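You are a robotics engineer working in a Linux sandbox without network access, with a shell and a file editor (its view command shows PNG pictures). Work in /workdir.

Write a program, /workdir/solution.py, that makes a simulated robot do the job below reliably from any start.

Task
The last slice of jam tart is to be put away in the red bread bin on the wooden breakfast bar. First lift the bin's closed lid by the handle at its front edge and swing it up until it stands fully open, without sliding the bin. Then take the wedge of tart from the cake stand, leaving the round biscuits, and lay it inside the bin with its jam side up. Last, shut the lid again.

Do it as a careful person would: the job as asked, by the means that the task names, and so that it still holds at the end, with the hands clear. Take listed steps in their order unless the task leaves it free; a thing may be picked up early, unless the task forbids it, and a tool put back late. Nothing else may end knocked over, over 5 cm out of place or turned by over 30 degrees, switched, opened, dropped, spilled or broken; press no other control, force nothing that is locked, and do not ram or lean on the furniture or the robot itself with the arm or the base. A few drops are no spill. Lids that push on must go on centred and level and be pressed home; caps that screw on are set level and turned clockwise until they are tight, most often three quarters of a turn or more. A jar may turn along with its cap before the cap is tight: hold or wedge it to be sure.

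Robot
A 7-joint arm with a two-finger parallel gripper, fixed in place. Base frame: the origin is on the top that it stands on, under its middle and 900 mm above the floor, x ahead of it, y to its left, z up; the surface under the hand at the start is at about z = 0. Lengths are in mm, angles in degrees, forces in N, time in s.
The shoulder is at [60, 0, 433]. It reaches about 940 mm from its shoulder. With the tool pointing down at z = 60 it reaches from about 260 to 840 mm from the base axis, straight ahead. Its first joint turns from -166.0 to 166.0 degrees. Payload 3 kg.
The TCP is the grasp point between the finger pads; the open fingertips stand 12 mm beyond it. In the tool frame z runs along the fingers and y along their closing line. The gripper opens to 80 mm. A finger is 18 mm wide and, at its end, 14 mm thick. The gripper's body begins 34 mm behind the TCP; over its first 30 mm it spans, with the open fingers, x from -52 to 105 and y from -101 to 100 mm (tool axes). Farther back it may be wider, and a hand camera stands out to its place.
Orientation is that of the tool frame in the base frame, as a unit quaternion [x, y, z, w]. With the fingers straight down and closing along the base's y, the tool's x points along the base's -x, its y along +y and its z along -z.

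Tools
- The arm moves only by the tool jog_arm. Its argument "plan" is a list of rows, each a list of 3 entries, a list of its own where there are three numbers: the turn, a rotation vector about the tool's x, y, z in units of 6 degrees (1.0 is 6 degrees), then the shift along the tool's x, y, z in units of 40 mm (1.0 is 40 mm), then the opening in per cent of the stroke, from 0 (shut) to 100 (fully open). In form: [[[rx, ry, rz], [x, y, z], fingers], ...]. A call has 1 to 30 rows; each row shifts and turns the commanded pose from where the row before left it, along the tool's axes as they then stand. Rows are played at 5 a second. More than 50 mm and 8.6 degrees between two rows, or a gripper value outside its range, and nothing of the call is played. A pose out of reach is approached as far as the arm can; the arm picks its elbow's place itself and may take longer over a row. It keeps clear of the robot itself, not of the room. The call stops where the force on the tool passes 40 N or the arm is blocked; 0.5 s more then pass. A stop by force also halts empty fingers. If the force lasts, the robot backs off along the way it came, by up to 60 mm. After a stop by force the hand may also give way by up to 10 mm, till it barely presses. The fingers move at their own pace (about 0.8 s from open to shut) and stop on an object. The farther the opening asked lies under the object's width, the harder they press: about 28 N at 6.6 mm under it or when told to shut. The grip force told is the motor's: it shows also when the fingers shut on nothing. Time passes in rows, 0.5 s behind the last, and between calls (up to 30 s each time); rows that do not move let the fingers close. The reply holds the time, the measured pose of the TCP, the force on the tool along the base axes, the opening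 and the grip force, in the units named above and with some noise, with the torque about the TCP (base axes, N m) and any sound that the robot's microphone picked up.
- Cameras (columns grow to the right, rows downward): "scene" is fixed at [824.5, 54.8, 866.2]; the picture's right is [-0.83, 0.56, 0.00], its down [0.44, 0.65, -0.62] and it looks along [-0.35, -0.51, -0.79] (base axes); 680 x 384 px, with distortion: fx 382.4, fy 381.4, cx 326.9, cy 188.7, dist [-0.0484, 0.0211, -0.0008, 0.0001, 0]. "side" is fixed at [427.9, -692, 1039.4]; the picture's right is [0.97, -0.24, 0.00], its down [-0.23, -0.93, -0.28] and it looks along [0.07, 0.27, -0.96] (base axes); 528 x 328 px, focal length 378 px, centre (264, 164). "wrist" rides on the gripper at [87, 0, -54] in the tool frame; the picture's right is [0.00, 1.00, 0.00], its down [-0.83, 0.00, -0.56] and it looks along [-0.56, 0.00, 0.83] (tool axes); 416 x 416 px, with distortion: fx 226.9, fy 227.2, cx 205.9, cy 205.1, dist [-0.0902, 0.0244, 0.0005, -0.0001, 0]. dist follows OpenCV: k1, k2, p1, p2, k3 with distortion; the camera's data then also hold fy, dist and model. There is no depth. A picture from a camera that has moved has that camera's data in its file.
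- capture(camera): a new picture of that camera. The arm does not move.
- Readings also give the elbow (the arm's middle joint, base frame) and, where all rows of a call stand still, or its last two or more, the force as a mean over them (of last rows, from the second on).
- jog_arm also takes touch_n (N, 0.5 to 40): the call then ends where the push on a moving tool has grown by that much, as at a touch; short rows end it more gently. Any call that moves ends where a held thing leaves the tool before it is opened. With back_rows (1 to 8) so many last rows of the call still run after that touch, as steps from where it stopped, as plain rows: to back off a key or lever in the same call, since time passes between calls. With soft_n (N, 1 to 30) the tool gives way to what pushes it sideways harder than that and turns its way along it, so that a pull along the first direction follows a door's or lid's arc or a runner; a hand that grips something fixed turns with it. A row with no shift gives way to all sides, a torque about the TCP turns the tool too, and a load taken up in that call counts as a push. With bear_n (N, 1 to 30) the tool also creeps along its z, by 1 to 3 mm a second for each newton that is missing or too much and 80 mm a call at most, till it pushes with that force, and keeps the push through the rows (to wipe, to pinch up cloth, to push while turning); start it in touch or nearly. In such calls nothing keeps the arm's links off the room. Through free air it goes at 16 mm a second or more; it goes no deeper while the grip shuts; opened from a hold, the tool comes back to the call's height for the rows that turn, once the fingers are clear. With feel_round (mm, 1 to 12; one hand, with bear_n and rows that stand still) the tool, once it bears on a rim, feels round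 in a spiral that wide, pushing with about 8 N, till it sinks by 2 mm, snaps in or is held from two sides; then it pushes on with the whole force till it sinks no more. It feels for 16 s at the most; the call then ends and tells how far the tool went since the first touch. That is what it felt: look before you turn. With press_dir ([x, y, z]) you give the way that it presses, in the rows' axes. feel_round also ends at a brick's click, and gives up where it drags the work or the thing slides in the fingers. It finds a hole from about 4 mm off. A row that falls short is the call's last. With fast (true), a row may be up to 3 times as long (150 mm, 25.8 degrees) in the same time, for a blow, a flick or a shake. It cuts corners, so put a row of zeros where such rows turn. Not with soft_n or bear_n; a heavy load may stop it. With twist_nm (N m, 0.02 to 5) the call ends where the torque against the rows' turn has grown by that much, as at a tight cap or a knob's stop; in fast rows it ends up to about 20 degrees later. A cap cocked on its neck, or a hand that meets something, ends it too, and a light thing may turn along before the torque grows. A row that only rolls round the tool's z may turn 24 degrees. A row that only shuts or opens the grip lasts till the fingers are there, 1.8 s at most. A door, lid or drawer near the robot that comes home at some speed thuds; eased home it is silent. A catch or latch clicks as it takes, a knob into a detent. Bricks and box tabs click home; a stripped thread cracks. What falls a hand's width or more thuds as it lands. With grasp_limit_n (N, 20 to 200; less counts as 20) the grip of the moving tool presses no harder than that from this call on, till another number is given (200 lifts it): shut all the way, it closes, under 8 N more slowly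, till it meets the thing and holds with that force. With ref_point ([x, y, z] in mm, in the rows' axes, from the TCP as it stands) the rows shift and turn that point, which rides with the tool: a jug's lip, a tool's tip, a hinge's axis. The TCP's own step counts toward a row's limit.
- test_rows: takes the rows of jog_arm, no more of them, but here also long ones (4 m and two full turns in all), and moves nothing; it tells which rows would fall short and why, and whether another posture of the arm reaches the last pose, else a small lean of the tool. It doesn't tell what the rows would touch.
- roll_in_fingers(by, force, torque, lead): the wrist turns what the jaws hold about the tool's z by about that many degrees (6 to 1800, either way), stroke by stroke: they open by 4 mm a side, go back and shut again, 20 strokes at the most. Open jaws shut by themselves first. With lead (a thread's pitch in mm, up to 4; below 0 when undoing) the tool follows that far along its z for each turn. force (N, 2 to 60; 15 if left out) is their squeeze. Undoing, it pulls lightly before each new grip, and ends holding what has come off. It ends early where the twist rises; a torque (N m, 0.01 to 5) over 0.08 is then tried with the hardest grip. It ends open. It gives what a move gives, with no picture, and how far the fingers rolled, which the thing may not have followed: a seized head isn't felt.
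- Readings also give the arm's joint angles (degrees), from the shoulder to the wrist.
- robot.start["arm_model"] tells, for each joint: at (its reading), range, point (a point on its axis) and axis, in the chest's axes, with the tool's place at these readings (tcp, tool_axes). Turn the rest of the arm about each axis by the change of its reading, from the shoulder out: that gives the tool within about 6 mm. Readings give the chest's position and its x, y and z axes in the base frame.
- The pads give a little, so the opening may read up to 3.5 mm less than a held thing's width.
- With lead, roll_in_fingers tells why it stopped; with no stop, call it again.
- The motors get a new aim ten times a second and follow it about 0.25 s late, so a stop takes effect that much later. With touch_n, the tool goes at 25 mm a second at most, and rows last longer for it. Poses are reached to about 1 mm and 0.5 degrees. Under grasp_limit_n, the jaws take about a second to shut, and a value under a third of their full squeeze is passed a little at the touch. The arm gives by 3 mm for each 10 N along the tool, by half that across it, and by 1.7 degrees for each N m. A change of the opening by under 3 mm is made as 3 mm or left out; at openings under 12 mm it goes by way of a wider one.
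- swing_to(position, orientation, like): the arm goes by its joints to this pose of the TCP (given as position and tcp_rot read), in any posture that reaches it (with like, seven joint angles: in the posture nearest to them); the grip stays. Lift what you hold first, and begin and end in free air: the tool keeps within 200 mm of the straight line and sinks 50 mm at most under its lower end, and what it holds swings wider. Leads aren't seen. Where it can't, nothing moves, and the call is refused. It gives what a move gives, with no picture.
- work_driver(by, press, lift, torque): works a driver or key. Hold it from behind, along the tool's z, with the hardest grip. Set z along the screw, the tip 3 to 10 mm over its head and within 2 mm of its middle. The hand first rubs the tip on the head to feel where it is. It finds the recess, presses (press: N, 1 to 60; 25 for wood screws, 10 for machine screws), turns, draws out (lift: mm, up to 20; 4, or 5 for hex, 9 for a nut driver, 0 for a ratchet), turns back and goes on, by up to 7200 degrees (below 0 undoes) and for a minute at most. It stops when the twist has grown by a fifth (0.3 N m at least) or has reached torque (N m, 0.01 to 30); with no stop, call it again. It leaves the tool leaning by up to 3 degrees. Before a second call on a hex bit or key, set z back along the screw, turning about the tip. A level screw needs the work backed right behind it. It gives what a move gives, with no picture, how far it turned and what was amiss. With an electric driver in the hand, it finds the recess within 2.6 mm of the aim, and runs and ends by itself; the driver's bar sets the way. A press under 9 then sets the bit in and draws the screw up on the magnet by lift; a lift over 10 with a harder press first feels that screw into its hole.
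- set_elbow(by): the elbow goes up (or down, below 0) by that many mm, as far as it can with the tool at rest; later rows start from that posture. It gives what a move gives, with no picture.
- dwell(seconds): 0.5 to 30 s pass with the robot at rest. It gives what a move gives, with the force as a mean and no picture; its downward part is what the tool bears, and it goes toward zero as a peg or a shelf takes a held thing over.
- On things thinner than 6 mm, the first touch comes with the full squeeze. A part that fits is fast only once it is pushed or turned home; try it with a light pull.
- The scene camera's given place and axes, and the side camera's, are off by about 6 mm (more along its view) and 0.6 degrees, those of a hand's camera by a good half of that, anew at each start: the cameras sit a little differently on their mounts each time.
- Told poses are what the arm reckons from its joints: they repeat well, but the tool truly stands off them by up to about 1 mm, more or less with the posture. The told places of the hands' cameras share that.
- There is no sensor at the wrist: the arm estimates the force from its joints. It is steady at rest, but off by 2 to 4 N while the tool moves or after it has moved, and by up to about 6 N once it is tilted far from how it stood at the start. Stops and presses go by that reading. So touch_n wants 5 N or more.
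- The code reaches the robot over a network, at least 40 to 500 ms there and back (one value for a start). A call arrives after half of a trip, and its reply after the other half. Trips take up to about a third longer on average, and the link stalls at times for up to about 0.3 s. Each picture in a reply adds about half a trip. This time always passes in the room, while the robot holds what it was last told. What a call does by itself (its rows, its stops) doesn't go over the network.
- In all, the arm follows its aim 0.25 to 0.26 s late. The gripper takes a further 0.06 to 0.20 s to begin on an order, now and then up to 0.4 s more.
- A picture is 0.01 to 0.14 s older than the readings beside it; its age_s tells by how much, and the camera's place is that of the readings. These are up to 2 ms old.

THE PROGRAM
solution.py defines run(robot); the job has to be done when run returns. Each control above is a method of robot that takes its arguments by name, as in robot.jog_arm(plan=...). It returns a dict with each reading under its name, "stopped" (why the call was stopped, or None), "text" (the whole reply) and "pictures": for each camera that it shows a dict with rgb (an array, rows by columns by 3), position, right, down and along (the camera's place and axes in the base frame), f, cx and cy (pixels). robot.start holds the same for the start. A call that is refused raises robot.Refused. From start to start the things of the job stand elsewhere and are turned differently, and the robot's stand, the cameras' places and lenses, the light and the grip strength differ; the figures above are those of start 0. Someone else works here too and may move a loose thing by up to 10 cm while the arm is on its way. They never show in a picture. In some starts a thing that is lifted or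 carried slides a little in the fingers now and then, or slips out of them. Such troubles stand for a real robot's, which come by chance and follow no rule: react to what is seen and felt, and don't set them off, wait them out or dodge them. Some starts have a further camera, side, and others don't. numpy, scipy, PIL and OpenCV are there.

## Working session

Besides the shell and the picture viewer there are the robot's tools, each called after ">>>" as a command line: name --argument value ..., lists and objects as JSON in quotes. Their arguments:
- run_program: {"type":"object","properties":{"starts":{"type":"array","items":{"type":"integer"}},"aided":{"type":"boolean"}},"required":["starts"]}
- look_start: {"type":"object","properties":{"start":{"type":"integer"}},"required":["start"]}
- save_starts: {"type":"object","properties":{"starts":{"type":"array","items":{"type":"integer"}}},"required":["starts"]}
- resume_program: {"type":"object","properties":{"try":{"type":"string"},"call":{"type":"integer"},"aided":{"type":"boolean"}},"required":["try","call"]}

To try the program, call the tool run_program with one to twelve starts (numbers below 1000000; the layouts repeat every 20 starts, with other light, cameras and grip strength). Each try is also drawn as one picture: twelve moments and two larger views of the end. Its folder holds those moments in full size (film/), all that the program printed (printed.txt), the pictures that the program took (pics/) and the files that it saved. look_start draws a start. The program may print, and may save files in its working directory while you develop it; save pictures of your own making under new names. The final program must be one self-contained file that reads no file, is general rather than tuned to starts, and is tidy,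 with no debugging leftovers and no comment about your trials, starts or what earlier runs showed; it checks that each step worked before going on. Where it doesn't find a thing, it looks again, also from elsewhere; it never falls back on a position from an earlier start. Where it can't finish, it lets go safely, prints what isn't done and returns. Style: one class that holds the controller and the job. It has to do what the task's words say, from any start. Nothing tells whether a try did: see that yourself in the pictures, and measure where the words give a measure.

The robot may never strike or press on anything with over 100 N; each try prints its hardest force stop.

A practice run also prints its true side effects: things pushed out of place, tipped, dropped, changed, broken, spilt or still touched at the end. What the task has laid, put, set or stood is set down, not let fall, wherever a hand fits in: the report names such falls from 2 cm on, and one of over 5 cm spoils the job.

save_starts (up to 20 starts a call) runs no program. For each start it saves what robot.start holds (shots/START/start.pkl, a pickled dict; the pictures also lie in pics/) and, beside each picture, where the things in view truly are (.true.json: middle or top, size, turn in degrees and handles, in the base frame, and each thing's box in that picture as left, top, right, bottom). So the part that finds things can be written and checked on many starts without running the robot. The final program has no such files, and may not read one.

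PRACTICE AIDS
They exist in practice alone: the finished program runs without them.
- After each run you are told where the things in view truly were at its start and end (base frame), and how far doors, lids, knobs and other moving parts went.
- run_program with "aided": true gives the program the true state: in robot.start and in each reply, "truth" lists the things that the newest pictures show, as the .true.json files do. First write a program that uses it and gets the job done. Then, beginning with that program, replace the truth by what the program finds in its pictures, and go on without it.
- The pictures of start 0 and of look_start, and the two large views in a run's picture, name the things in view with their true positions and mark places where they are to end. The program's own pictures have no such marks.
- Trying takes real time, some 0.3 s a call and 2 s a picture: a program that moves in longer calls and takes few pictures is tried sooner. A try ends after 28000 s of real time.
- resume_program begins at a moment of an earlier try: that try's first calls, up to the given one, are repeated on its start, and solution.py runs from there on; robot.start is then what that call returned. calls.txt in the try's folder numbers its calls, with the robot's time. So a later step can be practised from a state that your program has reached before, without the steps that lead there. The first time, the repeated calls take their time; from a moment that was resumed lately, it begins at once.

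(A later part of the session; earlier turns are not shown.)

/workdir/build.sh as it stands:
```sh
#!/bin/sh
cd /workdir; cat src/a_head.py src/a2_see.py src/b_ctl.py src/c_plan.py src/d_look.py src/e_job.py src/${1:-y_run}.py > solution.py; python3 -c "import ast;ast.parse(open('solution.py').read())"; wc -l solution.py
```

```bash
cd /workdir && cat dev/strip.py; cat src/z_dev.py; python3 dev/strip.py 200 7 072_start274:7-33
```

```text
import glob,cv2,numpy as np,sys
size,cols=int(sys.argv[1]),int(sys.argv[2]); ims=[]
for a in sys.argv[3:]:
    run,r=a.split(':'); P=sorted(glob.glob(f'/workdir/runs/{run}/pics/*wrist.png'))
    idx=range(*map(int,r.split('-'))) if '-' in r else map(int,r.split(','))
    for i in idx:
        im=cv2.resize(cv2.imread(P[i])[:380,18:398],(size,size),interpolation=cv2.INTER_AREA); cv2.putText(im,f'{run[-3:]}#{i}',(2,12),0,0.45,(0,255,255),1); ims.append(im)
while len(ims)%cols: ims.append(ims[0]*0)
cv2.imwrite('/tmp/v.png',np.vstack([np.hstack(ims[i:i+cols]) for i in range(0,len(ims),cols)]))


import pickle, time, traceback
np.set_printoptions(precision=1, suppress=True, linewidth=200)
SK = flat_pose(0, 1.55, 0, -1.9)
class Dev(TartJob):
    truth = {}
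    shots = []
    clock = 0
    def note(self, reply):
        super().note(reply); self.force = np.array(reply.get('mean force', reply['ft_force']), float); self.text = reply.get('text', ''); self.clock = reply.get('clock', 0)
        for t in reply.get('truth', []): self.truth[t['name']] = t
        if self.stopped: self.say('   stop:', self.stopped[:50], 'F', self.force)
        if 'sound' in self.text.lower() or 'heard' in self.text.lower(): self.say('   text:', self.text[-160:])
    def say(self, *a):
        with open('log.txt', 'a') as f: print(f'{self.clock:.0f}', *a, file=f)
    def look(self, camera='wrist'):
        cap = self.robot.capture; keep = {}
        r = cap(camera=camera)
        for t in r.get('truth', []): self.truth[t['name']] = t
        class R:
            def capture(s, camera): return r
        robot, self.robot = self.robot, R()
        try: view = super().look(camera)
        finally: self.robot = robot
        self.shots.append(dict(what=camera, by=traceback.extract_stack()[-2].name, pic=r['pictures'][camera], tool=self.tool, gap=self.gap, squeeze=self.squeeze, camera=self.camera, mount=self.mount, bin=self.bin, tart=self.tart, jam_up=self.jam_up, lid=self.lid, stand=self.stand, clock=self.clock,
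                               truth={k: v for k, v in self.truth.items() if k.startswith(('bread', 'jam', 'cake'))}))
        return view
    def tb(self):
        if 'bread bin' not in self.truth: return None
        piv = self.truth['bread bin lid']['pivot']; return flat_pose(piv[0], piv[1], 0, self.truth['bread bin']['yaw'] - 90)
    def tt(self):
        t = self.truth.get('jam tart slice'); return t and flat_pose(*t['centre'][:2], t['centre'][2] - 8.5, t['yaw']) @ (SK if t['tilt'] < 90 else flat_pose(0, -1.55, 0, 1.9))
    def err(self, F, T):
        if T is None or F is None: return ''
        d = np.linalg.inv(T) @ F; return np.array([*d[:3, 3], yaw_of(d)])
    def see_bin(self, view):
        old = self.bin; ok = super().see_bin(view)
        self.say(f'#{len(self.shots)-1} bin', ok, 'lid', round(self.lid, 1), 'd', self.err(self.bin, old)[[0, 1, 3]], 'err', self.err(self.bin, self.tb()), self.truth.get('bread bin lid', {}).get('now', '')); return ok
    def see_tart(self, view):
        old = self.tart; ok = super().see_tart(view)
        self.say(f'#{len(self.shots)-1} tart', ok, *(('sh', round(fit_tart([view], self.jam_up, self.tart, (2, 2, .5, .1, .1, 2))[1], 2), 'up' if self.jam_up else 'DOWN', 'd', self.err(self.tart, old), 'err', self.err(self.tart, self.tt())) if ok else ())); return ok
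    def see_held(self, taken, pinch=BALANCE):
        tip, sag, m = super().see_held(taken, pinch); t = self.truth.get('jam tart slice', {})
        self.say(f'#{len(self.shots)-1} held', tip, round(sag, 1), 'm', round(m, 2), f'{self.gap}/{self.squeeze}', 'tilt', t.get('tilt', ''), 'slid', self.err(self.tool @ taken, self.tt())); return tip, sag, m
    def measure_tart(self, view):
        ok = super().measure_tart(view); t = self.truth.get('jam tart slice', {})
        if self.tart is None: self.say('measured False, among others'); return ok
        self.say('measured', ok, local(self.bin, self.tart[:3, 3]), 'head', round(wrap(yaw_of(self.tart) - yaw_of(self.bin))), 'up', np.degrees(self.tart[2, :2]), 'true tilt', t.get('tilt'), 'err', self.err(self.tart, self.tt())); return ok
    def has_tart(self):
        ok = super().has_tart()
        if not ok: self.say('LOST at', self.tool[:3, 3])
        return ok
    def reach_tart(self, grip):
        ok = super().reach_tart(grip); self.say('reach', ok); return ok
    def take_up(self, options, hollow=False):
        c = super().take_up(options, hollow)
        if c is None: self.say('NO OPTION', traceback.extract_stack()[-2].name)
        elif isinstance(c, list): self.say('rake' if len(c) == 5 else 'rake/tip', local(self.bin, c[-3][:3, 3]), local(self.bin, c[-2][:3, 3]), 'lean', round(np.degrees(np.arccos(-c[2][2, 2]))))
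        elif isinstance(c, tuple) and len(c) == 5: self.say('hold', c)
        elif isinstance(c, tuple): self.say('grip', -np.sign(c[0][0, 0]), round(np.degrees(np.arcsin(c[0][0, 2]))), np.round(c[1]))
        return c
    def note_lid(self, hold):
        super().note_lid(hold); self.say(' lid', round(self.lid, 1), 'F', self.force, f'{self.gap}/{self.squeeze}')
    def pinch_tart(self, width, enough):
        self.trace = []; ok = super().pinch_tart(width, enough)
        T = self.tt(); self.say('pinch', ok, 'W', round(width, 1), 'asked', round(self.opening, 1), 'hand', '' if T is None else local(T, self.tool[:3, 3]), ' '.join(self.trace)); self.trace = None; return ok
    trace = None
    def wait(self, seconds):
        super().wait(seconds)
        if self.trace is not None: self.trace.append(f'{self.gap}/{self.squeeze}')
    def fingers(self, opening):
        super().fingers(opening)
        if self.trace is not None: self.trace.append(f'[{opening:.1f}] {self.gap}/{self.squeeze}')
    def detour(self, goal, hollow):
        m = super().detour(goal, hollow); self.say('detour', m and np.degrees(m).round().tolist()); return m
    def swing(self, marks):
        real = self.robot
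        class R:
            Refused = real.Refused
            def swing_to(s, **k):
                try: return real.swing_to(**k)
                except real.Refused as e: self.say('refused', np.round(k['like']), str(e)[:200]); raise
        self.robot = R()
        try: ok = super().swing(marks)
        finally: self.robot = real
        d = np.degrees(self.q - marks[-1])
        if not ok or abs(d).max() > 8: self.say('swing', ok, d, self.stopped)
        return ok
    def in_reach(self, goals):
        ok = super().in_reach(goals)
        if not ok: self.say('not in reach')
        return ok

def run(robot):
    job = Dev.__new__(Dev); job.__init__(robot)
    try: job.run()
    finally:
        job.say('mount', job.mount[:3, 3], Rotation.from_matrix(job.mount[:3, :3]).as_rotvec(degrees=True))
        pickle.dump(job.shots, open('shots.pkl', 'wb'))
```

View /tmp/v.png

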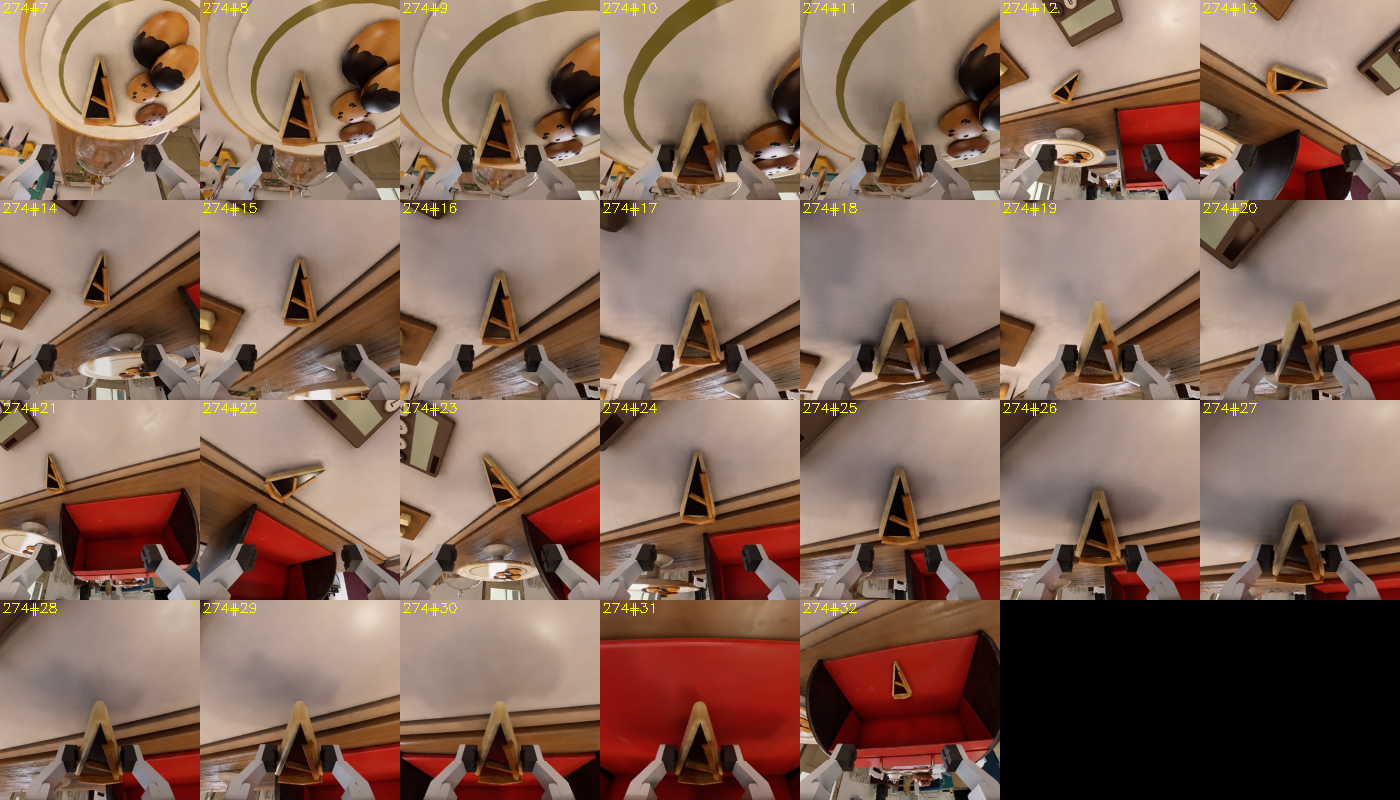

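```bash
cd /workdir && python3 dev/strip.py 170 8 072_start275:9-41; cp /tmp/v.png /tmp/v1.png;  python3 dev/strip.py 170 8 072_start277:9-41; cp /tmp/v.png /tmp/v2.png;  python3 dev/strip.py 170 8 072_start278:9-41; cp /tmp/v.png /tmp/v3.png
```

```text
(no output)
```

View /tmp/v1.png

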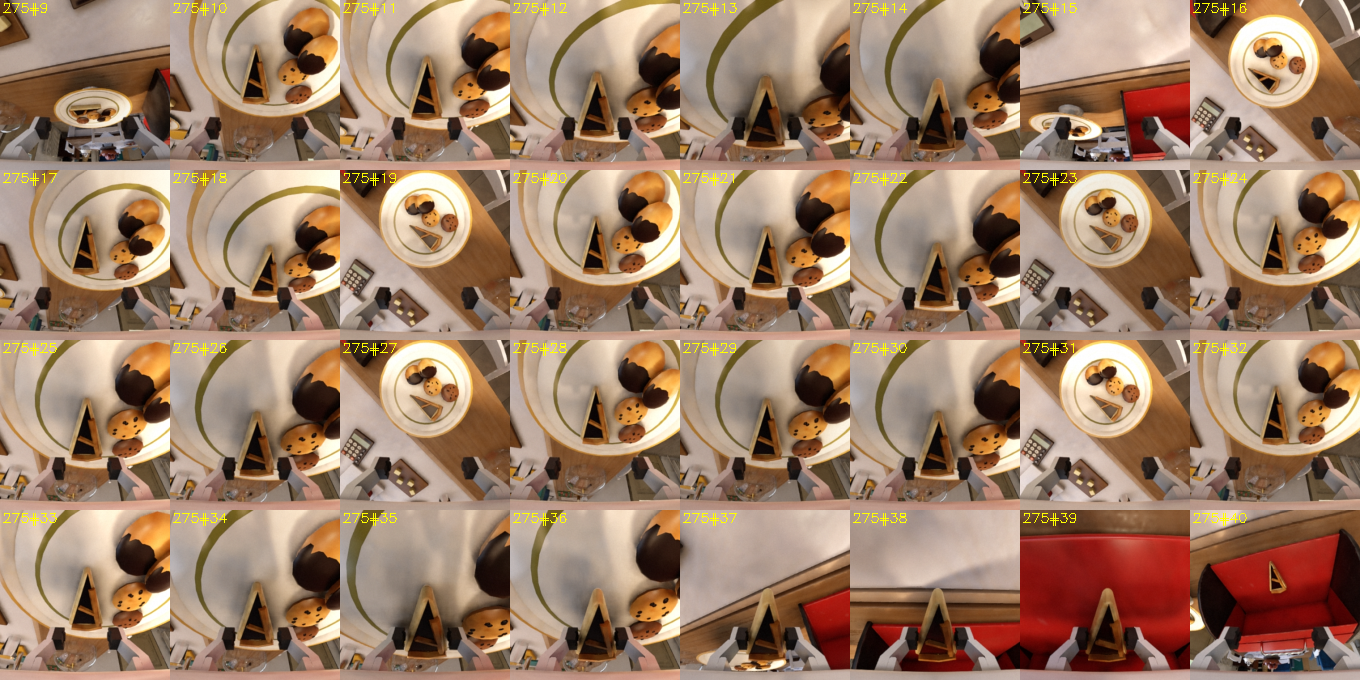

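View /tmp/v2.png

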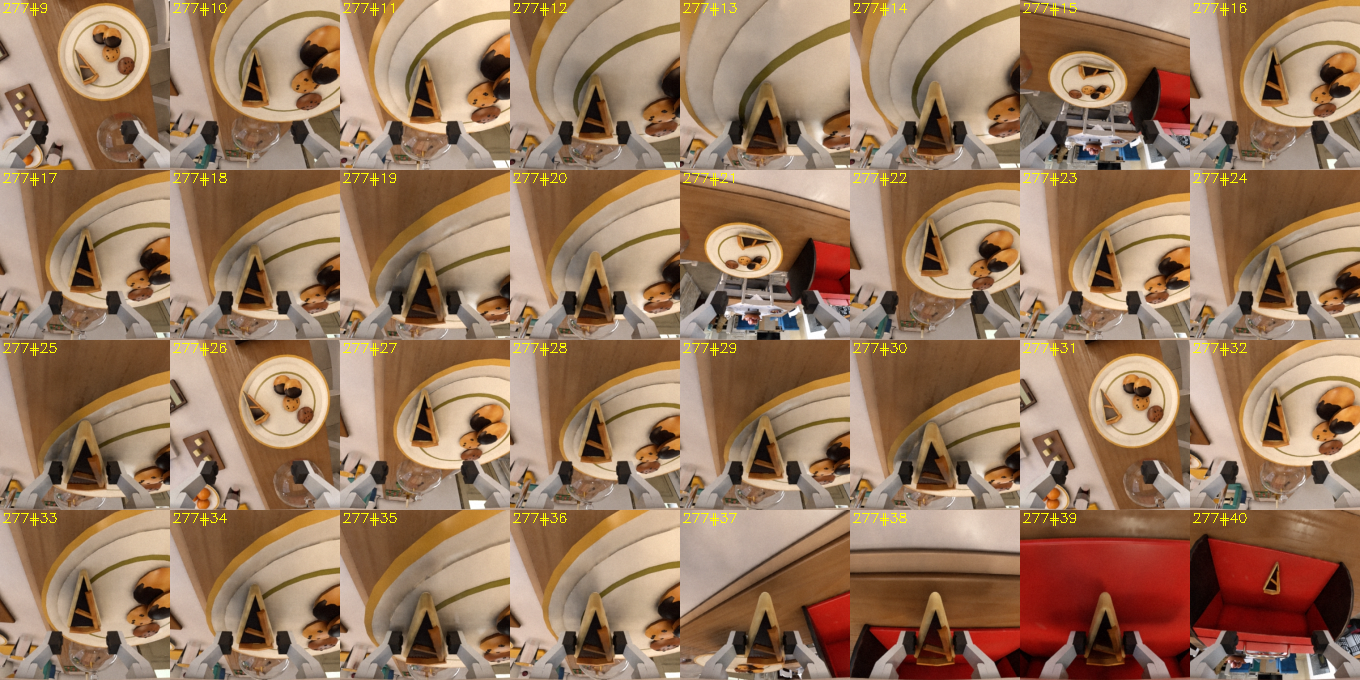

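View /tmp/v3.png

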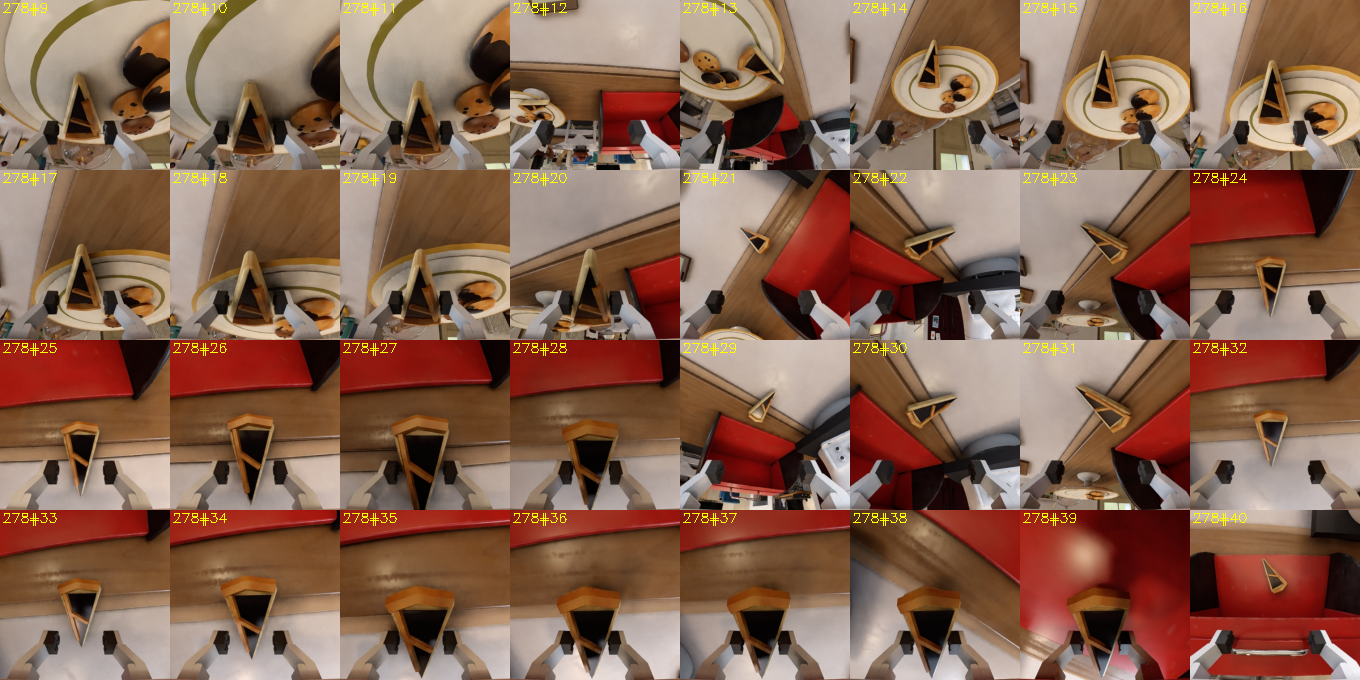

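```bash
cd /workdir && cat > dev/slips.py <<'EOF'
import glob,re,numpy as np,sys
rows=[]
for f in sorted(glob.glob('runs/*/log.txt')):
    n=int(f.split('/')[1][:3])
    if n<int(sys.argv[1]): continue
    L=open(f).read().splitlines(); out=[]
    for i,l in enumerate(L):
        if ' pinch True' in l:
            F=[float(x) for x in re.findall(r'/(-?[\d.]+)',l)]; m=np.mean(F[-5:]); t0=int(l.split()[0]); res='ok'; held=[]
            for k in L[i+1:]:
                if ' held ' in k: held.append(float(re.findall(r'/(-?[\d.]+)',k)[0]))
                if 'held thing' in k and res=='ok': tl=int(k.split()[0])
                if 'LOST' in k: res=f'LOST{len(held)}'; break
                if ' tart ' in k: break
            out.append(f'{m:.1f}:{res}'); rows.append((m,res!='ok',len(out)))
    if out: print(f.split('/')[1],*out)
r=np.array(rows)
for a,b in ((0,1),(1,1.2),(1.2,1.4),(1.4,1.7),(1.7,2.2),(2.2,9)):
    k=(r[:,0]>=a)&(r[:,0]<b); print(a,b,k.sum(),r[k,1].mean().round(2) if k.any() else '')
EOF
python3 dev/slips.py 30
```

```text
032_start19 0.6:LOST0
033_start19 1.6:ok 1.0:ok 1.4:ok
034_start19 0.7:ok 0.7:LOST0
035_start19 0.9:ok 1.1:ok
036_start19 1.4:okTraceback (most recent call last):
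  File "/workdir/dev/slips.py", line 11, in <module>
    if ' held ' in k: held.append(float(re.findall(r'/(-?[\d.]+)',k)[0]))
                                        ~~~~~~~~~~~~~~~~~~~~~~~~~~~~^^^
IndexError: list index out of range
```

```bash
cd /workdir && sed -n 1,407p src/a2_see.py | sed -n '1,150p'; cat runs/072_start275/pics/$(ls runs/072_start275/pics | grep wrist.json | sed -n 18p) | head -30
```

```text
# ---------------------------------------------------------------- pictures

def view_of(picture):
    """A picture without its distortion, with the camera's lens and given pose."""
    lens = np.array([[picture["f"], 0, picture["cx"]], [0, picture.get("fy", picture["f"]), picture["cy"]], [0, 0, 1]])
    rgb = cv2.undistort(np.asarray(picture["rgb"], np.float32), lens, np.array(picture.get("dist", [0] * 5), float))
    axes = Rotation.from_matrix(np.array([picture[name] for name in ("right", "down", "along")]).T).as_matrix()
    red, green, blue = np.moveaxis(cv2.GaussianBlur(rgb, (0, 0), 0.6), -1, 0)
    redness, yellowness = (red - 2 * green + blue) / (red + 60), np.minimum(green, red) - blue
    tint = yellowness / (green + 40)
    return dict(lens=lens, eye=pose(picture["position"], axes), clear=np.ones(red.shape, np.uint8),
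                light=(red + green + blue) / 765, red=redness, yellow=yellowness / 100, tint=tint,
                pastry=np.clip(tint - redness / 2, 0, 0.25))


def pixels(view, points):
    """Where points in the camera's axes show."""
    return (points @ view["lens"][:2].T) / np.maximum(points[..., 2:], 1e-3)


def rays(view, spots):
    return np.concatenate([spots, np.ones_like(spots[..., :1])], axis=-1) @ np.linalg.inv(view["lens"]).T


def sample(image, spots):
    """The image's values at the spots; 0 outside it."""
    return ndimage.map_coordinates(image, [spots[..., 1], spots[..., 0]], order=1)


def nudge(six):
    """A pose from a shift and a rotation vector in degrees."""
    return pose(six[:3], Rotation.from_rotvec(six[3:], degrees=True).as_matrix())


def along_edges(edges, spacing):
    """Points along straight edges, short of their ends, and the edges' directions there."""
    starts, ends = edges[:, 0], edges[:, 1]
    lengths = np.linalg.norm(ends - starts, axis=1)
    counts = np.ceil(lengths / spacing).astype(int)
    which = np.repeat(np.arange(len(starts)), counts)
    shares = (np.concatenate([np.arange(count) for count in counts]) + 0.5) / counts[which]
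    return starts[which] + shares[:, None] * (ends - starts)[which], ((ends - starts) / lengths[:, None])[which]


def across(view, seen, points, directions):
    """Where edge points of a thing at the pose `seen` show, and the unit steps to the edges' left."""
    spots = pixels(view, apply(seen, points))
    ahead = pixels(view, apply(seen, points + 0.1 * directions)) - spots
    return spots, ahead[:, ::-1] * (1, -1) / (np.linalg.norm(ahead, axis=1, keepdims=True) + 1e-12)


def find_edges(image, spots, normals, reach):
    """Looks along each normal for the image's steepest rise. Returns how far off and how steep it is."""
    steps = np.arange(-reach - 1, reach + 1.01, 0.5)
    lines = spots[:, None] + steps[:, None] * normals[:, None]
    aside = normals[:, None, ::-1] * (1, -1)
    profile = np.mean([sample(image, lines + shift * aside) for shift in (-1, 0, 1)], axis=0)
    rise = (profile[:, 4:] - profile[:, :-4]) / 2
    peaks = rise[:, 1:-1] * (rise[:, 1:-1] >= np.maximum(rise[:, :-2], rise[:, 2:]))
    best = np.argmax(peaks * (1 - 0.4 * (steps[3:-3] / reach) ** 2), axis=1)
    before, peak, after = np.take_along_axis(rise, best[:, None] + (0, 1, 2), axis=1).T
    refined = np.clip(0.25 * (after - before) / np.maximum(2 * peak - before - after, 1e-6), -0.25, 0.25)
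    return steps[3:-3][best] + refined, peaks[np.arange(len(best)), best]


def fit_edges(views, channel, edges, seen, spread, reaches):
    """Fits a thing's edges to the views. `seen(values, view)` is its pose in the camera's axes, and
    `edges(view, pose)` gives its edge points and directions, with the channel higher on their left.
    The values start from 0 and are expected within `spread`.
    Returns the values and the share of the edge points that were found where they then lie."""
    values, share = np.zeros(len(spread)), 0.0
    for reach in reaches:
        found = []
        for view in views:
            points, directions = edges(view, seen(values, view))
            spots, normals = across(view, seen(values, view), points, directions)
            off, steep = find_edges(view[channel], spots, normals, reach)
            found.append((view, points, normals, spots + off[:, None] * normals, steep))

        def misses(trial):
            return np.concatenate([((pixels(view, apply(seen(trial, view), points)) - spots) * normals).sum(-1)
                                   for view, points, normals, spots, _ in found])

        steep = np.concatenate([entry[-1] for entry in found])
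        if len(steep) < 20:
            return values, 0.0
        trust = np.clip(steep / FAINT_EDGE - 0.5, 0, 1)
        slopes = np.stack([misses(values + step) - misses(values) for step in 0.01 * np.diag(spread)], 1) / 0.01
        for width in np.geomspace(reach, max(reach / 5, 0.6), 5):
            miss = misses(values)
            weighted = slopes.T * trust / (1 + (miss / width) ** 2) ** 2
            values = values - spread * np.linalg.solve(weighted @ slopes + np.eye(len(spread)),
                                                       weighted @ miss + values / spread)
        share = np.mean((np.abs(misses(values)) < 0.6 * reach) & (steep > FAINT_EDGE))
    return values, share


# ---------------------------------------------------------------- models made of convex solids

def solid(points, shade):
    """A convex solid that shows with `shade` (1 or 0) in the channel that its thing is fitted in."""
    points = np.asarray(points, float)
    hull = ConvexHull(points)
    own, other = np.repeat(hull.equations, 3, axis=0), hull.equations[hull.neighbors.ravel()]
    ends = hull.simplices[:, [[1, 2], [0, 2], [0, 1]]].reshape(-1, 2)
    return dict(planes=np.unique(hull.equations.round(6), axis=0), edges=points[ends], own=own, other=other,
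                shade=shade)


def prism(profile, axis, low, high, shade):
    return solid([np.insert(np.array(point, float), axis, level) for point in profile for level in (low, high)], shade)


def cast(model, eye, ways):
    """How many times its way each ray goes till it meets the model, and the shade there (0 if it misses)."""
    nearest, shade = np.full(len(ways), np.inf), np.zeros(len(ways))
    for part in model:
        rate = ways @ part["planes"][:, :3].T
        reach = -(part["planes"] @ np.append(eye, 1)) / np.where(rate == 0, 1e-9, rate)
        enter, leave = np.where(rate < 0, reach, 0).max(axis=1), np.where(rate < 0, np.inf, reach).min(axis=1)
        hit = (enter < leave) & (enter < nearest)
        nearest[hit], shade[hit] = enter[hit], part["shade"]
    return nearest, shade


def shades(model, view, seen, spots):
    return cast(model, local(seen, (0, 0, 0)), rays(view, spots) @ seen[:3, :3])[1]


def outline(model, spacing, view, seen):
    """Points on the model's edges where its shade changes in the view, with the higher shade to their left."""
    eye = local(seen, (0, 0, 0))
    edges = np.vstack([part["edges"][(part["own"] @ np.append(eye, 1) > 0) & (part["other"] @ np.append(eye, 1) <= 0)]
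                       for part in model])
    points, directions = along_edges(edges, spacing)
    spots, normals = across(view, seen, points, directions)
    keep = (sample(view["clear"], spots) > 0) & (cast(model, eye, points - eye)[0] > 0.99)
    points, directions, spots, normals = points[keep], directions[keep], spots[keep], normals[keep]
    near, far = [shades(model, view, seen, spots + gap * normals) - shades(model, view, seen, spots - gap * normals)
                 for gap in (0.1, 1.5)]
    keep = (near != 0) & (near == far)
    return points[keep], (directions * near[:, None])[keep]


def fit_model(views, channel, models, spacing, guess, spread, reaches):
    """The pose near the guess at which the model for each view fits best, and the share of its edges found."""
    model_in = {id(view): model for view, model in zip(views, models)}
    values, share = fit_edges(views, channel, lambda view, seen: outline(model_in[id(view)], spacing, view, seen),
{"position": [579.1, 355.0, 233.4], "right": [0.5559, 0.8313, -0.0039], "down": [0.5745, -0.3809, 0.7245], "along": [0.6008, -0.4049, -0.6893], "f": 226.9, "cx": 205.9, "cy": 205.1, "fy": 227.2, "dist": [-0.0902, 0.0244, 0.0005, -0.0001, 0], "model": "radial", "age_s": 0.074}
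```

```bash
cd /workdir && sed -i "s/if ' held ' in k: held/if re.search(r'#\\\\d+ held .*\/',k): held/" dev/slips.py && python3 dev/slips.py 44 | awk '{printf "%s | ", $0} END {print ""}' | sed 's/_start/_/g'
```

```text
049_140 1.5:ok | 049_160 1.2:ok | 049_161 1.1:ok | 049_162 1.0:ok | 049_163 1.1:LOST3 1.1:LOST2 1.1:ok 1.3:LOST0 1.0:LOST0 1.7:ok 1.4:LOST0 1.0:ok | 049_164 0.9:ok | 049_165 0.8:ok | 049_166 1.2:ok | 049_167 0.8:ok | 049_168 0.9:ok | 051_135 0.9:ok | 052_163 1.0:ok | 059_205 0.9:ok | 0 1 6 0.0 | 1 1.2 8 0.38 | 1.2 1.4 4 0.5 | 1.4 1.7 1 0.0 | 1.7 2.2 1 0.0 | 2.2 9 0  | 
```

```bash
cd /workdir && sed -n '150,407p' src/a2_see.py | grep -n "" | sed -n '1,12p;95,260p' | cut -d: -f2-
```

```text
    values, share = fit_edges(views, channel, lambda view, seen: outline(model_in[id(view)], spacing, view, seen),
                              lambda values, view: np.linalg.inv(view["eye"]) @ guess @ nudge(values),
                              np.array(spread, float), reaches)
    return guess @ nudge(values), share


def ground_plan(view, channel, centre, half, cell):
    """A channel redrawn from above on the level of `centre`: the map (NaN where unseen) and its cells' places."""
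    steps = np.arange(-half, half + cell / 2, cell)
    places = centre + np.stack([*np.meshgrid(steps, steps), np.zeros((len(steps), len(steps)))], axis=-1)
    spots = pixels(view, local(view["eye"], places))
    return np.where(sample(view["clear"], spots) > 0, sample(view[channel], spots), np.nan), places
    angles = np.arange(-3, LID_OPEN + 3.1, 0.5)

    def dip(radius, angle, clear_of, along):
        turns = np.radians(angles[:, None] + angle + clear_of * np.array([-1, -0.4, -0.2, 0, 0.2, 0.4, 1]))[..., None]
        points = np.broadcast_arrays(radius * np.cos(turns), along, HINGE_Z + radius * np.sin(turns))
        spots = pixels(view, local(view["eye"], apply(frame, np.stack(points, axis=-1))))
        red, clear = sample(view["red"], spots), sample(view["clear"], spots).min(axis=1)
        return np.clip(((np.minimum(red[:, 0], red[:, -1]) - red[:, 1:-1].mean(axis=1)) * clear).mean(axis=1), 0, None)

    def mark(radius, angle, clear_of, half):
        beside = np.outer((1, -1), np.linspace(half + 20, half + 45, 10)).ravel()
        return dip(radius, angle, clear_of, np.linspace(-half, half, 40)) - dip(radius, angle, clear_of, beside)

    score = (mark(HANDLE_RADIUS, HANDLE_ANGLE, 3.0, 42)
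             + mark(LID_RADIUS, LETTERS_ANGLE, 6.0, 29) * (angles + LETTERS_ANGLE < 85))
    score[np.abs(angles - expected) < 5] *= 1.5
    return float(np.clip(angles[score.argmax()], 0, LID_OPEN)) if score.max() > 0.12 else None


# ---------------------------------------------------------------- finding the stand and the tart

def spot_stand(view, centre, half):
    """Looks around `centre` for the white plate with a green and a gold ring.
    Returns (share of the rings found, its middle)."""
    cell = 3.0
    colour, places = ground_plan(view, "tint", np.array([*centre[:2], STAND_Z]), half + STAND_RADIUS, cell)
    margin, score = int(STAND_RADIUS / cell), 0.0
    size = len(colour) - 2 * margin
    for angle in np.radians(np.arange(0, 360, 10)):
        offsets = np.outer([GREEN_RING - 9, GREEN_RING, GREEN_RING + 9, GOLD_RING - 12, GOLD_RING],
                           (np.sin(angle), np.cos(angle)))
        inner, green, outer, brim, gold = [colour[row:row + size, column:column + size]
                                           for row, column in margin + np.round(offsets / cell).astype(int)]
        rings = np.minimum((green - np.maximum(inner, outer)) / 0.05, (gold - np.maximum(brim, outer)) / 0.1)
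        score = score + np.clip(np.nan_to_num(rings), 0, 1) / 36
    row, column = np.unravel_index(score.argmax(), score.shape)
    return score[row, column], places[margin + row, margin + column]


def tart_models():
    """The slice by whether its jam is up: its base, jam, lattice and crust, or else its base and crust."""
    def base(levels):
        return np.array([(x, y, z) for inset, z in (*levels, (0, 13.6), (1.5, 15.3))
                         for x, y in ((inset - 52.4, 3.2 - inset / 2), (44.3 - inset, 28.9 - inset),
                                      (54.2 - inset, 3.9),
                                      (44.3 - inset, inset - 28.9), (inset - 52.4, inset / 2 - 3.2))])

    def rod(a, b, profile):
        side = np.cross(np.append(np.subtract(b, a), 0), UP)
        return np.array([np.append(end, z) + sign * width / 2 * side / np.linalg.norm(side)
                         for end in (a, b) for width, z in profile for sign in (1, -1)])

    def crust(top):
        profile = ((8, 10), (14.6, 15.7), top)
        return [rod((44.9, -23.7), (49.3, 4.6), profile), rod((49.3, 3), (41.5, 25.4), profile)]

    strip = ((6.7, TART_TOP), (7.1, 17.5), (4.5, 19.8))
    lattice = [rod((-34.3, 5), (39.1, 19.5), strip), rod((-4.3, -9.3), (11.4, 13.1), strip)]
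    jam = prism([(-52.8, 0.4), (37, 21.3), (38.5, -22.3)], 2, 15.3, TART_TOP, 0)
    return {True: [jam] + [solid(part, 1) for part in (base([(0, 0)]), *lattice, *crust((7.3, 21.6)))],
            False: [solid(part * (1, -1, -1) + TART_THICK * UP, 1)
                    for part in (base([(1.3, 0), (0, 1.6)]), *crust((13, TART_THICK)))]}


TART_MODELS = tart_models()


def tart_plan():
    """A grid on the tart's top, and which of its points lie on pastry, on jam and just outside the slice."""
    steps = np.arange(-68, 68.1, TART_CELL)
    grid = np.stack([*np.meshgrid(steps, steps), np.full((len(steps), len(steps)), TART_TOP)], axis=-1)
    reach, shade = [image.reshape(grid.shape[:2])
                    for image in cast(TART_MODELS[True], 1e4 * UP, grid.reshape(-1, 3) - 1e4 * UP)]
    body = np.isfinite(reach)
    return grid, [shade == 1, body & (shade == 0), ndimage.binary_dilation(body, iterations=4) & ~body]


TART_GRID, TART_PARTS = tart_plan()


def tart_guesses(view, z):
    """The likeliest ways for a tart to lie at about height z in the view, each as (jam up, pose)."""
    colour, places = ground_plan(view, "yellow", on_level(view, view["lens"][:2, 2], z + TART_TOP), 300, TART_CELL)
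    if not np.isfinite(colour).any():
        return []
    colour = np.nan_to_num(colour, nan=np.nanmedian(colour)).astype(np.float32)
    yaws, guesses = np.arange(0, 360, 7.5), []
    for jam_up, weights in ((True, (1, -0.7, -0.3)), (False, (0.6, 0.4, -1))):
        pattern = sum(weight * part / part.sum() for weight, part in zip(weights, TART_PARTS)).astype(np.float32)
        scores = np.stack([cv2.filter2D(colour, -1, ndimage.rotate(pattern, -yaw, reshape=False, order=1))
                           for yaw in yaws])
        peaks = np.argwhere(scores == ndimage.maximum_filter(scores, (5, 9, 9), mode=("wrap", "nearest", "nearest")))
        peaks = peaks[np.argsort(-scores[tuple(peaks.T)])[:3]]
        guesses += [(jam_up, flat_pose(*places[row, column, :2], z, yaws[k])) for k, row, column in peaks]
    return guesses


def fit_tart(views, jam_up, guess, spread):
    """The tart's pose near a guess, and the share of its edges that were found."""
    closeness = max(1.0, 0.7 * views[0]["lens"][0, 0] / apart(views[0]["eye"], guess)[0])
    return fit_model(views, "yellow", [TART_MODELS[jam_up]] * len(views), 2.5, guess, spread,
                     closeness * np.array([8, 5, 3, 2]))


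def edgewise_guesses(view):
    """How a tart may stand on an edge in the view: the best match for each of a few lumps of its colour."""
    colour, places = ground_plan(view, "pastry", on_level(view, view["lens"][:2, 2] * (1, 0.6), 40), 420, 3.0)
    colour = np.float32(np.nan_to_num(colour, nan=np.median(view["pastry"])))
    lumps = (cv2.GaussianBlur(colour, (0, 0), 4) - cv2.GaussianBlur(colour, (0, 0), 12))[45:-45, 45:-45]
    peaks = np.argwhere(lumps == ndimage.maximum_filter(lumps, 25))
    for row, column in peaks[np.argsort(-lumps[tuple(peaks.T)])[:4]]:
        window, cells = colour[row:row + 91, column:column + 91], places[row + 15:row + 76, column + 15:column + 76]
        finds = []
        for (bearing, height), yaw in itertools.product(TART_EDGES, range(0, 360, 15)):
            axes = turn(UP, yaw) @ turn((0, 1, 0), 90) @ turn(UP, -bearing)
            frame = pose((*(cells[30, 30] - axes @ (BALANCE, 0, 8))[:2], HINGE_Z / 2 + height), axes)
            eye = local(frame, view["eye"][:3, 3])
            ways = local(frame, cells).reshape(-1, 3) - eye
            reach, shade = np.float32(cast(TART_MODELS[True], eye, ways)).reshape(2, 61, 61)
            near = np.float32(ndimage.binary_dilation(np.isfinite(reach), iterations=4))
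            scores = cv2.matchTemplate(window, shade, cv2.TM_CCOEFF_NORMED, mask=near)
            _, score, _, spot = cv2.minMaxLoc(np.where(scores <= 1, scores, 0))
            finds.append((score, shifted(frame, 3.0 * np.array([*spot, 15]) - 45)))
        score, frame = max(finds, key=lambda find: find[0])
        if score > 0.6:
            yield frame


def spot_edgewise(views):
    """The pose of a tart that stands on an edge, if two of the views agree on one; else None."""
    finds = [(view, guess) for view in views for guess in edgewise_guesses(view)]
    fits = [fit_tart([one, other], True, guess, LYING_ANYHOW)
            for (one, guess), (other, second) in itertools.permutations(finds, 2)
            if one is not other and max(apart(guess, second)) < 45]
    frame, share = max(fits, key=lambda fit: fit[1], default=(None, 0.0))
    return frame if share > 0.7 else None


def has_tart_colours(view, jam_up, frame):
    """Whether the view shows a tart's colours at that pose: jam within pastry, or plain pastry that stands out."""
    spots = pixels(view, local(view["eye"], apply(frame, TART_GRID)))
    colour, clear = sample(view["yellow"], spots), sample(view["clear"], spots) > 0
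    eye = local(frame, view["eye"][:3, 3])
    if min(clear[part].mean() for part in TART_PARTS) < 0.5 or np.linalg.norm(eye) > 520:
        return False
    pastry, jam = [np.median(colour[part & clear]) for part in TART_PARTS[:2]]
    if jam_up:
        return pastry > 0.1 and jam < min(0.7 * pastry, pastry - 0.08)
    beside = np.isinf(cast(TART_MODELS[jam_up], eye, TART_GRID.reshape(-1, 3) - eye)[0]).reshape(clear.shape)
    around = colour[TART_PARTS[2] & clear & beside] < 0.8 * pastry
    return pastry > 0.15 and jam > 0.8 * pastry and around.sum() > 0.9 * len(around)


def tart_matches(view, jam_up, frames):
    """How well the view agrees (up to 1) with a tart at each of these poses, which lie close together."""
    spots = 5.0 * np.argwhere(view["clear"][::5, ::5])[:, ::-1]
    ways = rays(view, spots) @ view["eye"][:3, :3].T
    reach, shade = np.stack([cast(TART_MODELS[jam_up], local(frame, view["eye"][:3, 3]), ways @ frame[:3, :3])
                             for frame in frames], axis=1)
    near = np.isfinite(reach).any(axis=0)
    rows = np.vstack([sample(view["pastry"], spots[near]), shade[:, near]])
    rows -= rows.mean(axis=1, keepdims=True)
    rows /= np.linalg.norm(rows, axis=1, keepdims=True) + 1e-9
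    return rows[1:] @ rows[0]
```

```bash
cd /workdir && ./build.sh z_dev
```

```text
1659 solution.py
```

>>> run_program --starts '[275,277]' --aided true

```text
start 275: the program ran to its end; ended at 213 s after 146 calls; force stops 0; side effects: none; picture: runs/073_start275/film.png
truly, at the start (base frame, mm): bread bin lid middle [385.0, 621.0, 136.0], turned to -0.0 degrees (shut 0.0, open 78.0); jam tart slice middle [681.0, 292.0, 109.0], turned -36.0 degrees; bread bin middle [433.0, 667.0, 113.0], turned -46.0 degrees; calculator key 7 middle [365.0, 146.0, 16.0], slid to -0.0 (shut 0.0, open 3.0); calculator key 8 middle [384.0, 131.0, 16.0], slid to -0.0 (shut 0.0, open 3.0); calculator key 4 middle [350.0, 128.0, 16.0], slid to -0.0 (shut 0.0, open 3.0); calculator key 9 middle [402.0, 116.0, 16.0], slid to -0.0 (shut 0.0, open 3.0); calculator key 5 middle [368.0, 112.0, 16.0], slid to -0.0 (shut 0.0, open 3.0); dipped biscuit middle [667.0, 386.0, 106.0], turned -68.0 degrees; calculator key 1 middle [334.0, 109.0, 16.0], slid to -0.0 (shut 0.0, open 3.0); calculator key 6 middle [387.0, 97.0, 16.0], slid to -0.0 (shut 0.0, open 3.0); calculator divide key middle [421.0, 100.0, 16.0], slid to -0.0 (shut 0.0, open 3.0); calculator middle [384.0, 113.0, 7.0], turned -40.0 degrees; calculator key 2 middle [352.0, 93.0, 16.0], slid to -0.0 (shut 0.0, open 3.0); calculator clear key middle [318.0, 90.0, 16.0], slid to -0.0 (shut 0.0, open 3.0); calculator times key middle [405.0, 81.0, 16.0], slid to -0.0 (shut 0.0, open 3.0)
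truly, at the end (base frame, mm): bread bin lid middle [385.0, 621.0, 136.0], turned to -0.0 degrees (shut 0.0, open 78.0); jam tart slice middle [408.0, 641.0, 39.0], turned 46.0 degrees; bread bin middle [433.0, 667.0, 113.0], turned -46.0 degrees
truly, parts that move: bread bin lid turns from 0 (shut) to 78 (open) degrees: -0 at the start, -0 to 78 on the way, -0 at the end; calculator key 7 slides from 0 (shut) to 3 (open) mm: -0 at the start, -0 to -0 on the way, -0 at the end; calculator key 8 slides from 0 (shut) to 3 (open) mm: -0 at the start, -0 to -0 on the way, -0 at the end; calculator key 4 slides from 0 (shut) to 3 (open) mm: -0 at the start, -0 to -0 on the way, -0 at the end; calculator key 9 slides from 0 (shut) to 3 (open) mm: -0 at the start, -0 to -0 on the way, -0 at the end; calculator key 5 slides from 0 (shut) to 3 (open) mm: -0 at the start, -0 to -0 on the way, -0 at the end; calculator key 1 slides from 0 (shut) to 3 (open) mm: -0 at the start, -0 to -0 on the way, -0 at the end; calculator key 6 slides from 0 (shut) to 3 (open) mm: -0 at the start, -0 to -0 on the way, -0 at the end
Done: the tart lies in the bin and the lid is shut.

start 277: the program ran to its end; ended at 163 s after 95 calls; force stops 0; side effects: none; picture: runs/073_start277/film.png
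truly, at the start (base frame, mm): bread bin lid middle [424.0, 647.0, 136.0], turned to -0.0 degrees (shut 0.0, open 78.0); jam tart slice middle [754.0, 325.0, 109.0], turned -29.0 degrees; bread bin middle [468.0, 697.0, 113.0], turned -41.0 degrees; grater presser middle [391.0, -73.0, 196.0], turned to -0.0 degrees (shut 0.0, open 120.0); grater crank middle [383.0, -58.0, 121.0], turned to -0.0 degrees (shut 0.0, open 360.0); hard cheese piece middle [555.0, 76.0, 25.0], turned -29.0 degrees; hard cheese piece middle [568.0, 25.0, 25.0], turned -29.0 degrees; calculator divide key middle [392.0, 158.0, 16.0], slid to -0.0 (shut 0.0, open 3.0); calculator times key middle [379.0, 137.0, 16.0], slid to -0.0 (shut 0.0, open 3.0); calculator minus key middle [365.0, 117.0, 16.0], slid to -0.0 (shut 0.0, open 3.0); calculator key 9 middle [372.0, 171.0, 16.0], slid to -0.0 (shut 0.0, open 3.0); calculator key 6 middle [359.0, 150.0, 16.0], slid to -0.0 (shut 0.0, open 3.0); calculator plus key middle [352.0, 96.0, 16.0], slid to -0.0 (shut 0.0, open 3.0); calculator key 3 middle [345.0, 130.0, 16.0], slid to -0.0 (shut 0.0, open 3.0); hard cheese piece middle [620.0, 20.0, 25.0], turned -31.0 degrees; calculator key 8 middle [352.0, 184.0, 16.0], slid to -0.0 (shut 0.0, open 3.0)
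truly, at the end (base frame, mm): bread bin lid middle [424.0, 647.0, 136.0], turned to -0.0 degrees (shut 0.0, open 78.0); jam tart slice middle [442.0, 666.0, 39.0], turned 51.0 degrees; bread bin middle [468.0, 697.0, 113.0], turned -41.0 degrees
truly, parts that move: bread bin lid turns from 0 (shut) to 78 (open) degrees: -0 at the start, -0 to 78 on the way, -0 at the end; grater presser turns from 0 (shut) to 120 (open) degrees: -0 at the start, -0 to -0 on the way, -0 at the end; grater crank turns from 0 (shut) to 360 (open) degrees: -0 at the start, -0 to -0 on the way, -0 at the end; calculator divide key slides from 0 (shut) to 3 (open) mm: -0 at the start, -0 to -0 on the way, -0 at the end; calculator times key slides from 0 (shut) to 3 (open) mm: -0 at the start, -0 to -0 on the way, -0 at the end; calculator minus key slides from 0 (shut) to 3 (open) mm: -0 at the start, -0 to -0 on the way, -0 at the end; calculator key 9 slides from 0 (shut) to 3 (open) mm: -0 at the start, -0 to -0 on the way, -0 at the end; calculator key 6 slides from 0 (shut) to 3 (open) mm: -0 at the start, -0 to -0 on the way, -0 at the end
Done: the tart lies in the bin and the lid is shut.
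```

```bash
cd /workdir && ./build.sh; for s in 275 277; do grep -v " lid \| bin " runs/073_start$s/log.txt | cut -c1-230; done
```

```text
1563 solution.py
10 hold (1, 49, 48, 0, 0)
33    stop: stopped in row 17: the force on the tool changed b F [-2.7 -2.9  0.8]
35    stop: stopped in row 5: the force on the tool changed by F [-1.5  0.8  1.6]
45 #7 tart False
52 #8 tart False
56 #9 tart False
61 #10 tart True sh 0.9 up d  err [-0.4  0.1 -0.5 -0.1]
69 grip 1.0 12 [ 82.  85. 285. 120.   1.]
69 #11 tart True sh 0.96 up d [0.1 0.  0.  0. ] err [-0.3  0.1 -0.5 -0. ]
70 #12 tart True sh 0.89 up d [-21.1 -21.9   0.    0.5] err [-0.2 -0.1 -0.5 -0.6]
70 reach False
79 #13 tart True sh 0.9 up d [-1.2  0.6  0.  -0. ] err [-1.4  0.5 -0.5 -0.6]
84 grip 1.0 12 [ 81.  85. 285. 120.   1.]
84 #14 tart True sh 0.92 up d [ 2.  -0.4  0.  -0.1] err [ 0.6  0.  -0.5 -0.6]
86 #15 tart True sh 0.93 up d [-0.2 -0.3  0.  -0. ] err [ 0.4 -0.2 -0.5 -0.6]
87 #16 tart True sh 0.91 up d [-0.6 -0.1  0.   0. ] err [-0.2 -0.3 -0.5 -0.6]
90 #17 held 0 0.0 m 0.72 47.1/0.1 tilt 0 slid [-0.2 -0.3 -0.5 -0.6]
90 reach True
97 pinch True W 39.8 asked 39.2 hand [ 1.5 -0.2 15.4] [40.1] 39.8/2.7 39.5/1.5 39.5/1.6 39.5/1.4 39.5/1.4 39.5/1.5
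98 #18 held 0 0.0 m 0.77 39.5/1.7 tilt 1 slid [-0.6  0.5  0.2 -0.6]
104 #19 held 0 0.0 m 0.69 39.5/1.3 tilt 1 slid [-0.6  0.4 -0.  -0. ]
113 LOST at [326.6 490.3  83.2]
117 LOST at [326.6 490.3  83.2]
123 #20 tart True sh 0.84 up d [-24.  -61.6   0.  -16.5] err [-5.8  2.2  9.5 -2.3]
132 measured True [261.6 119.   10.6] head 166 up [10.8  1.5] true tilt 11 err [ 0.9  0.5  0.1 -0.1]
138 grip 1.0 12 [ 14.  85. 245.  56.   0.]
138 #23 tart True sh 0.95 up d [0.2 0.1 0.  0. ] err [ 1.1  0.6  0.1 -0.1]
139 #24 tart True sh 0.95 up d [-0.1 -0.1  0.   0.1] err [1.  0.5 0.1 0. ]
141 #25 tart True sh 0.95 up d [-0.9 -0.1  0.  -0.1] err [ 0.1  0.4 -0.1 -0. ]
144 #26 held 0 0.0 m 0.91 47.1/0.1 tilt 11 slid [ 0.1  0.4 -0.1 -0. ]
144 reach True
146    stop: stopped in row 1: the held thing left the tool; th F [-1.  -0.8  2.5]
151 pinch True W 39.5 asked 38.2 hand [-0.7  0.8 15.1] [39.1] 38.7/2.0 38.5/1.7 38.5/1.4 38.5/1.4 38.5/1.8 38.5/1.5
154 #27 held 0 0.0 m 0.87 38.5/1.7 tilt 1 slid [-0.6  0.8 -0.3 -1. ]
155 #28 held 0 0.0 m 0.87 38.5/1.7 tilt 1 slid [-0.5  0.4  0.  -1.1]
158 #29 held 0 0.0 m 0.88 38.5/1.3 tilt 1 slid [-0.5  0.2  0.6 -1.1]
162 #30 held 0 0.0 m 0.84 38.5/1.5 tilt 1 slid [-1.1  0.7 -0.4 -1.2]
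173 #31 tart True sh 0.93 up d [ 6.2 -1.2  0.  -0.2] err [-0.6 -0.6 -0.5 -0.4]
178 hold (1, 49, 48, 0, 0)
201    stop: stopped in row 15: the force on the tool changed b F [-1.6 -1.   3.7]
202    stop: stopped in row 6: the force on the tool changed by F [-1.5  0.   3.8]
213 #35 tart False
213 mount [-1.5  2.4 -6.3] [ 0.   0.1 -0.1]
13 hold (1, 54, 48, 0, 0)
38    stop: stopped in row 15: the force on the tool changed b F [ 0.  -6.2 -0.4]
40    stop: stopped in row 6: the force on the tool changed by F [ 1.1 -2.5 -1.2]
51 #7 tart True sh 0.96 up d  err [-0.3  0.5 -0.5 -0.5]
64 grip 1.0 12 [ 80.  85. 285. 120.   1.]
64 #8 tart True sh 0.92 up d [-0.  -0.6  0.  -0.1] err [-0.3 -0.  -0.5 -0.5]
66 #9 tart True sh 0.94 up d [ 0.1  0.1  0.  -0.1] err [-0.2  0.  -0.5 -0.6]
68 #10 tart True sh 0.94 up d [-0.6  0.1  0.   0.1] err [-0.7  0.1 -0.5 -0.5]
72 #11 held 0 0.0 m 0.82 46.7/0.1 tilt 0 slid [-0.7  0.1 -0.5 -0.5]
72 reach True
89 pinch True W 39.9 asked 38.9 hand [ 2.3  0.6 14.5] [40.1] 40.1/1.6 39.9/0.3 39.9/1.2 39.9/1.1 39.9/0.7 39.9/0.5 [43.6] 43.9/0.1 [39.1] 39.4/1.4 39.2/0.9 39.3/1.0 39.3/1.3 39.2/1.4 39.2/1.1
89    stop: stopped in row 1: the held thing left the tool; th F [-0.6 -0.4  0.4]
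91 #12 held 0 0.0 m 0.82 39.2/1.0 tilt 1 slid [-0.1 -0.1  0.4 -0.5]
98 #13 held 0 0.0 m 0.68 39.2/0.9 tilt 1 slid [-0.1 -0.3  0.1 -0.1]
102 #14 held 0 0.0 m 0.82 39.2/1.4 tilt 1 slid [-0.6 -0.7  0.2 -0. ]
107 #15 held 0 0.0 m 0.88 39.2/0.8 tilt 1 slid [-0.4  0.3  0.4 -0.1]
119 #16 tart True sh 0.97 up d [ 1.9 -0.9  0.   0.2] err [ 0.8  0.1 -0.5  0.1]
124 hold (1, 54, 56, 0, 0)
149    stop: stopped in row 16: the force on the tool changed b F [1.7 1.4 1. ]
150    stop: stopped in row 2: the force on the tool changed by F [0.6 1.1 1.2]
162 #20 tart False
162 mount [ 0.9 -0.6 -2.9] [ 0.2 -0.2  0.3]
```

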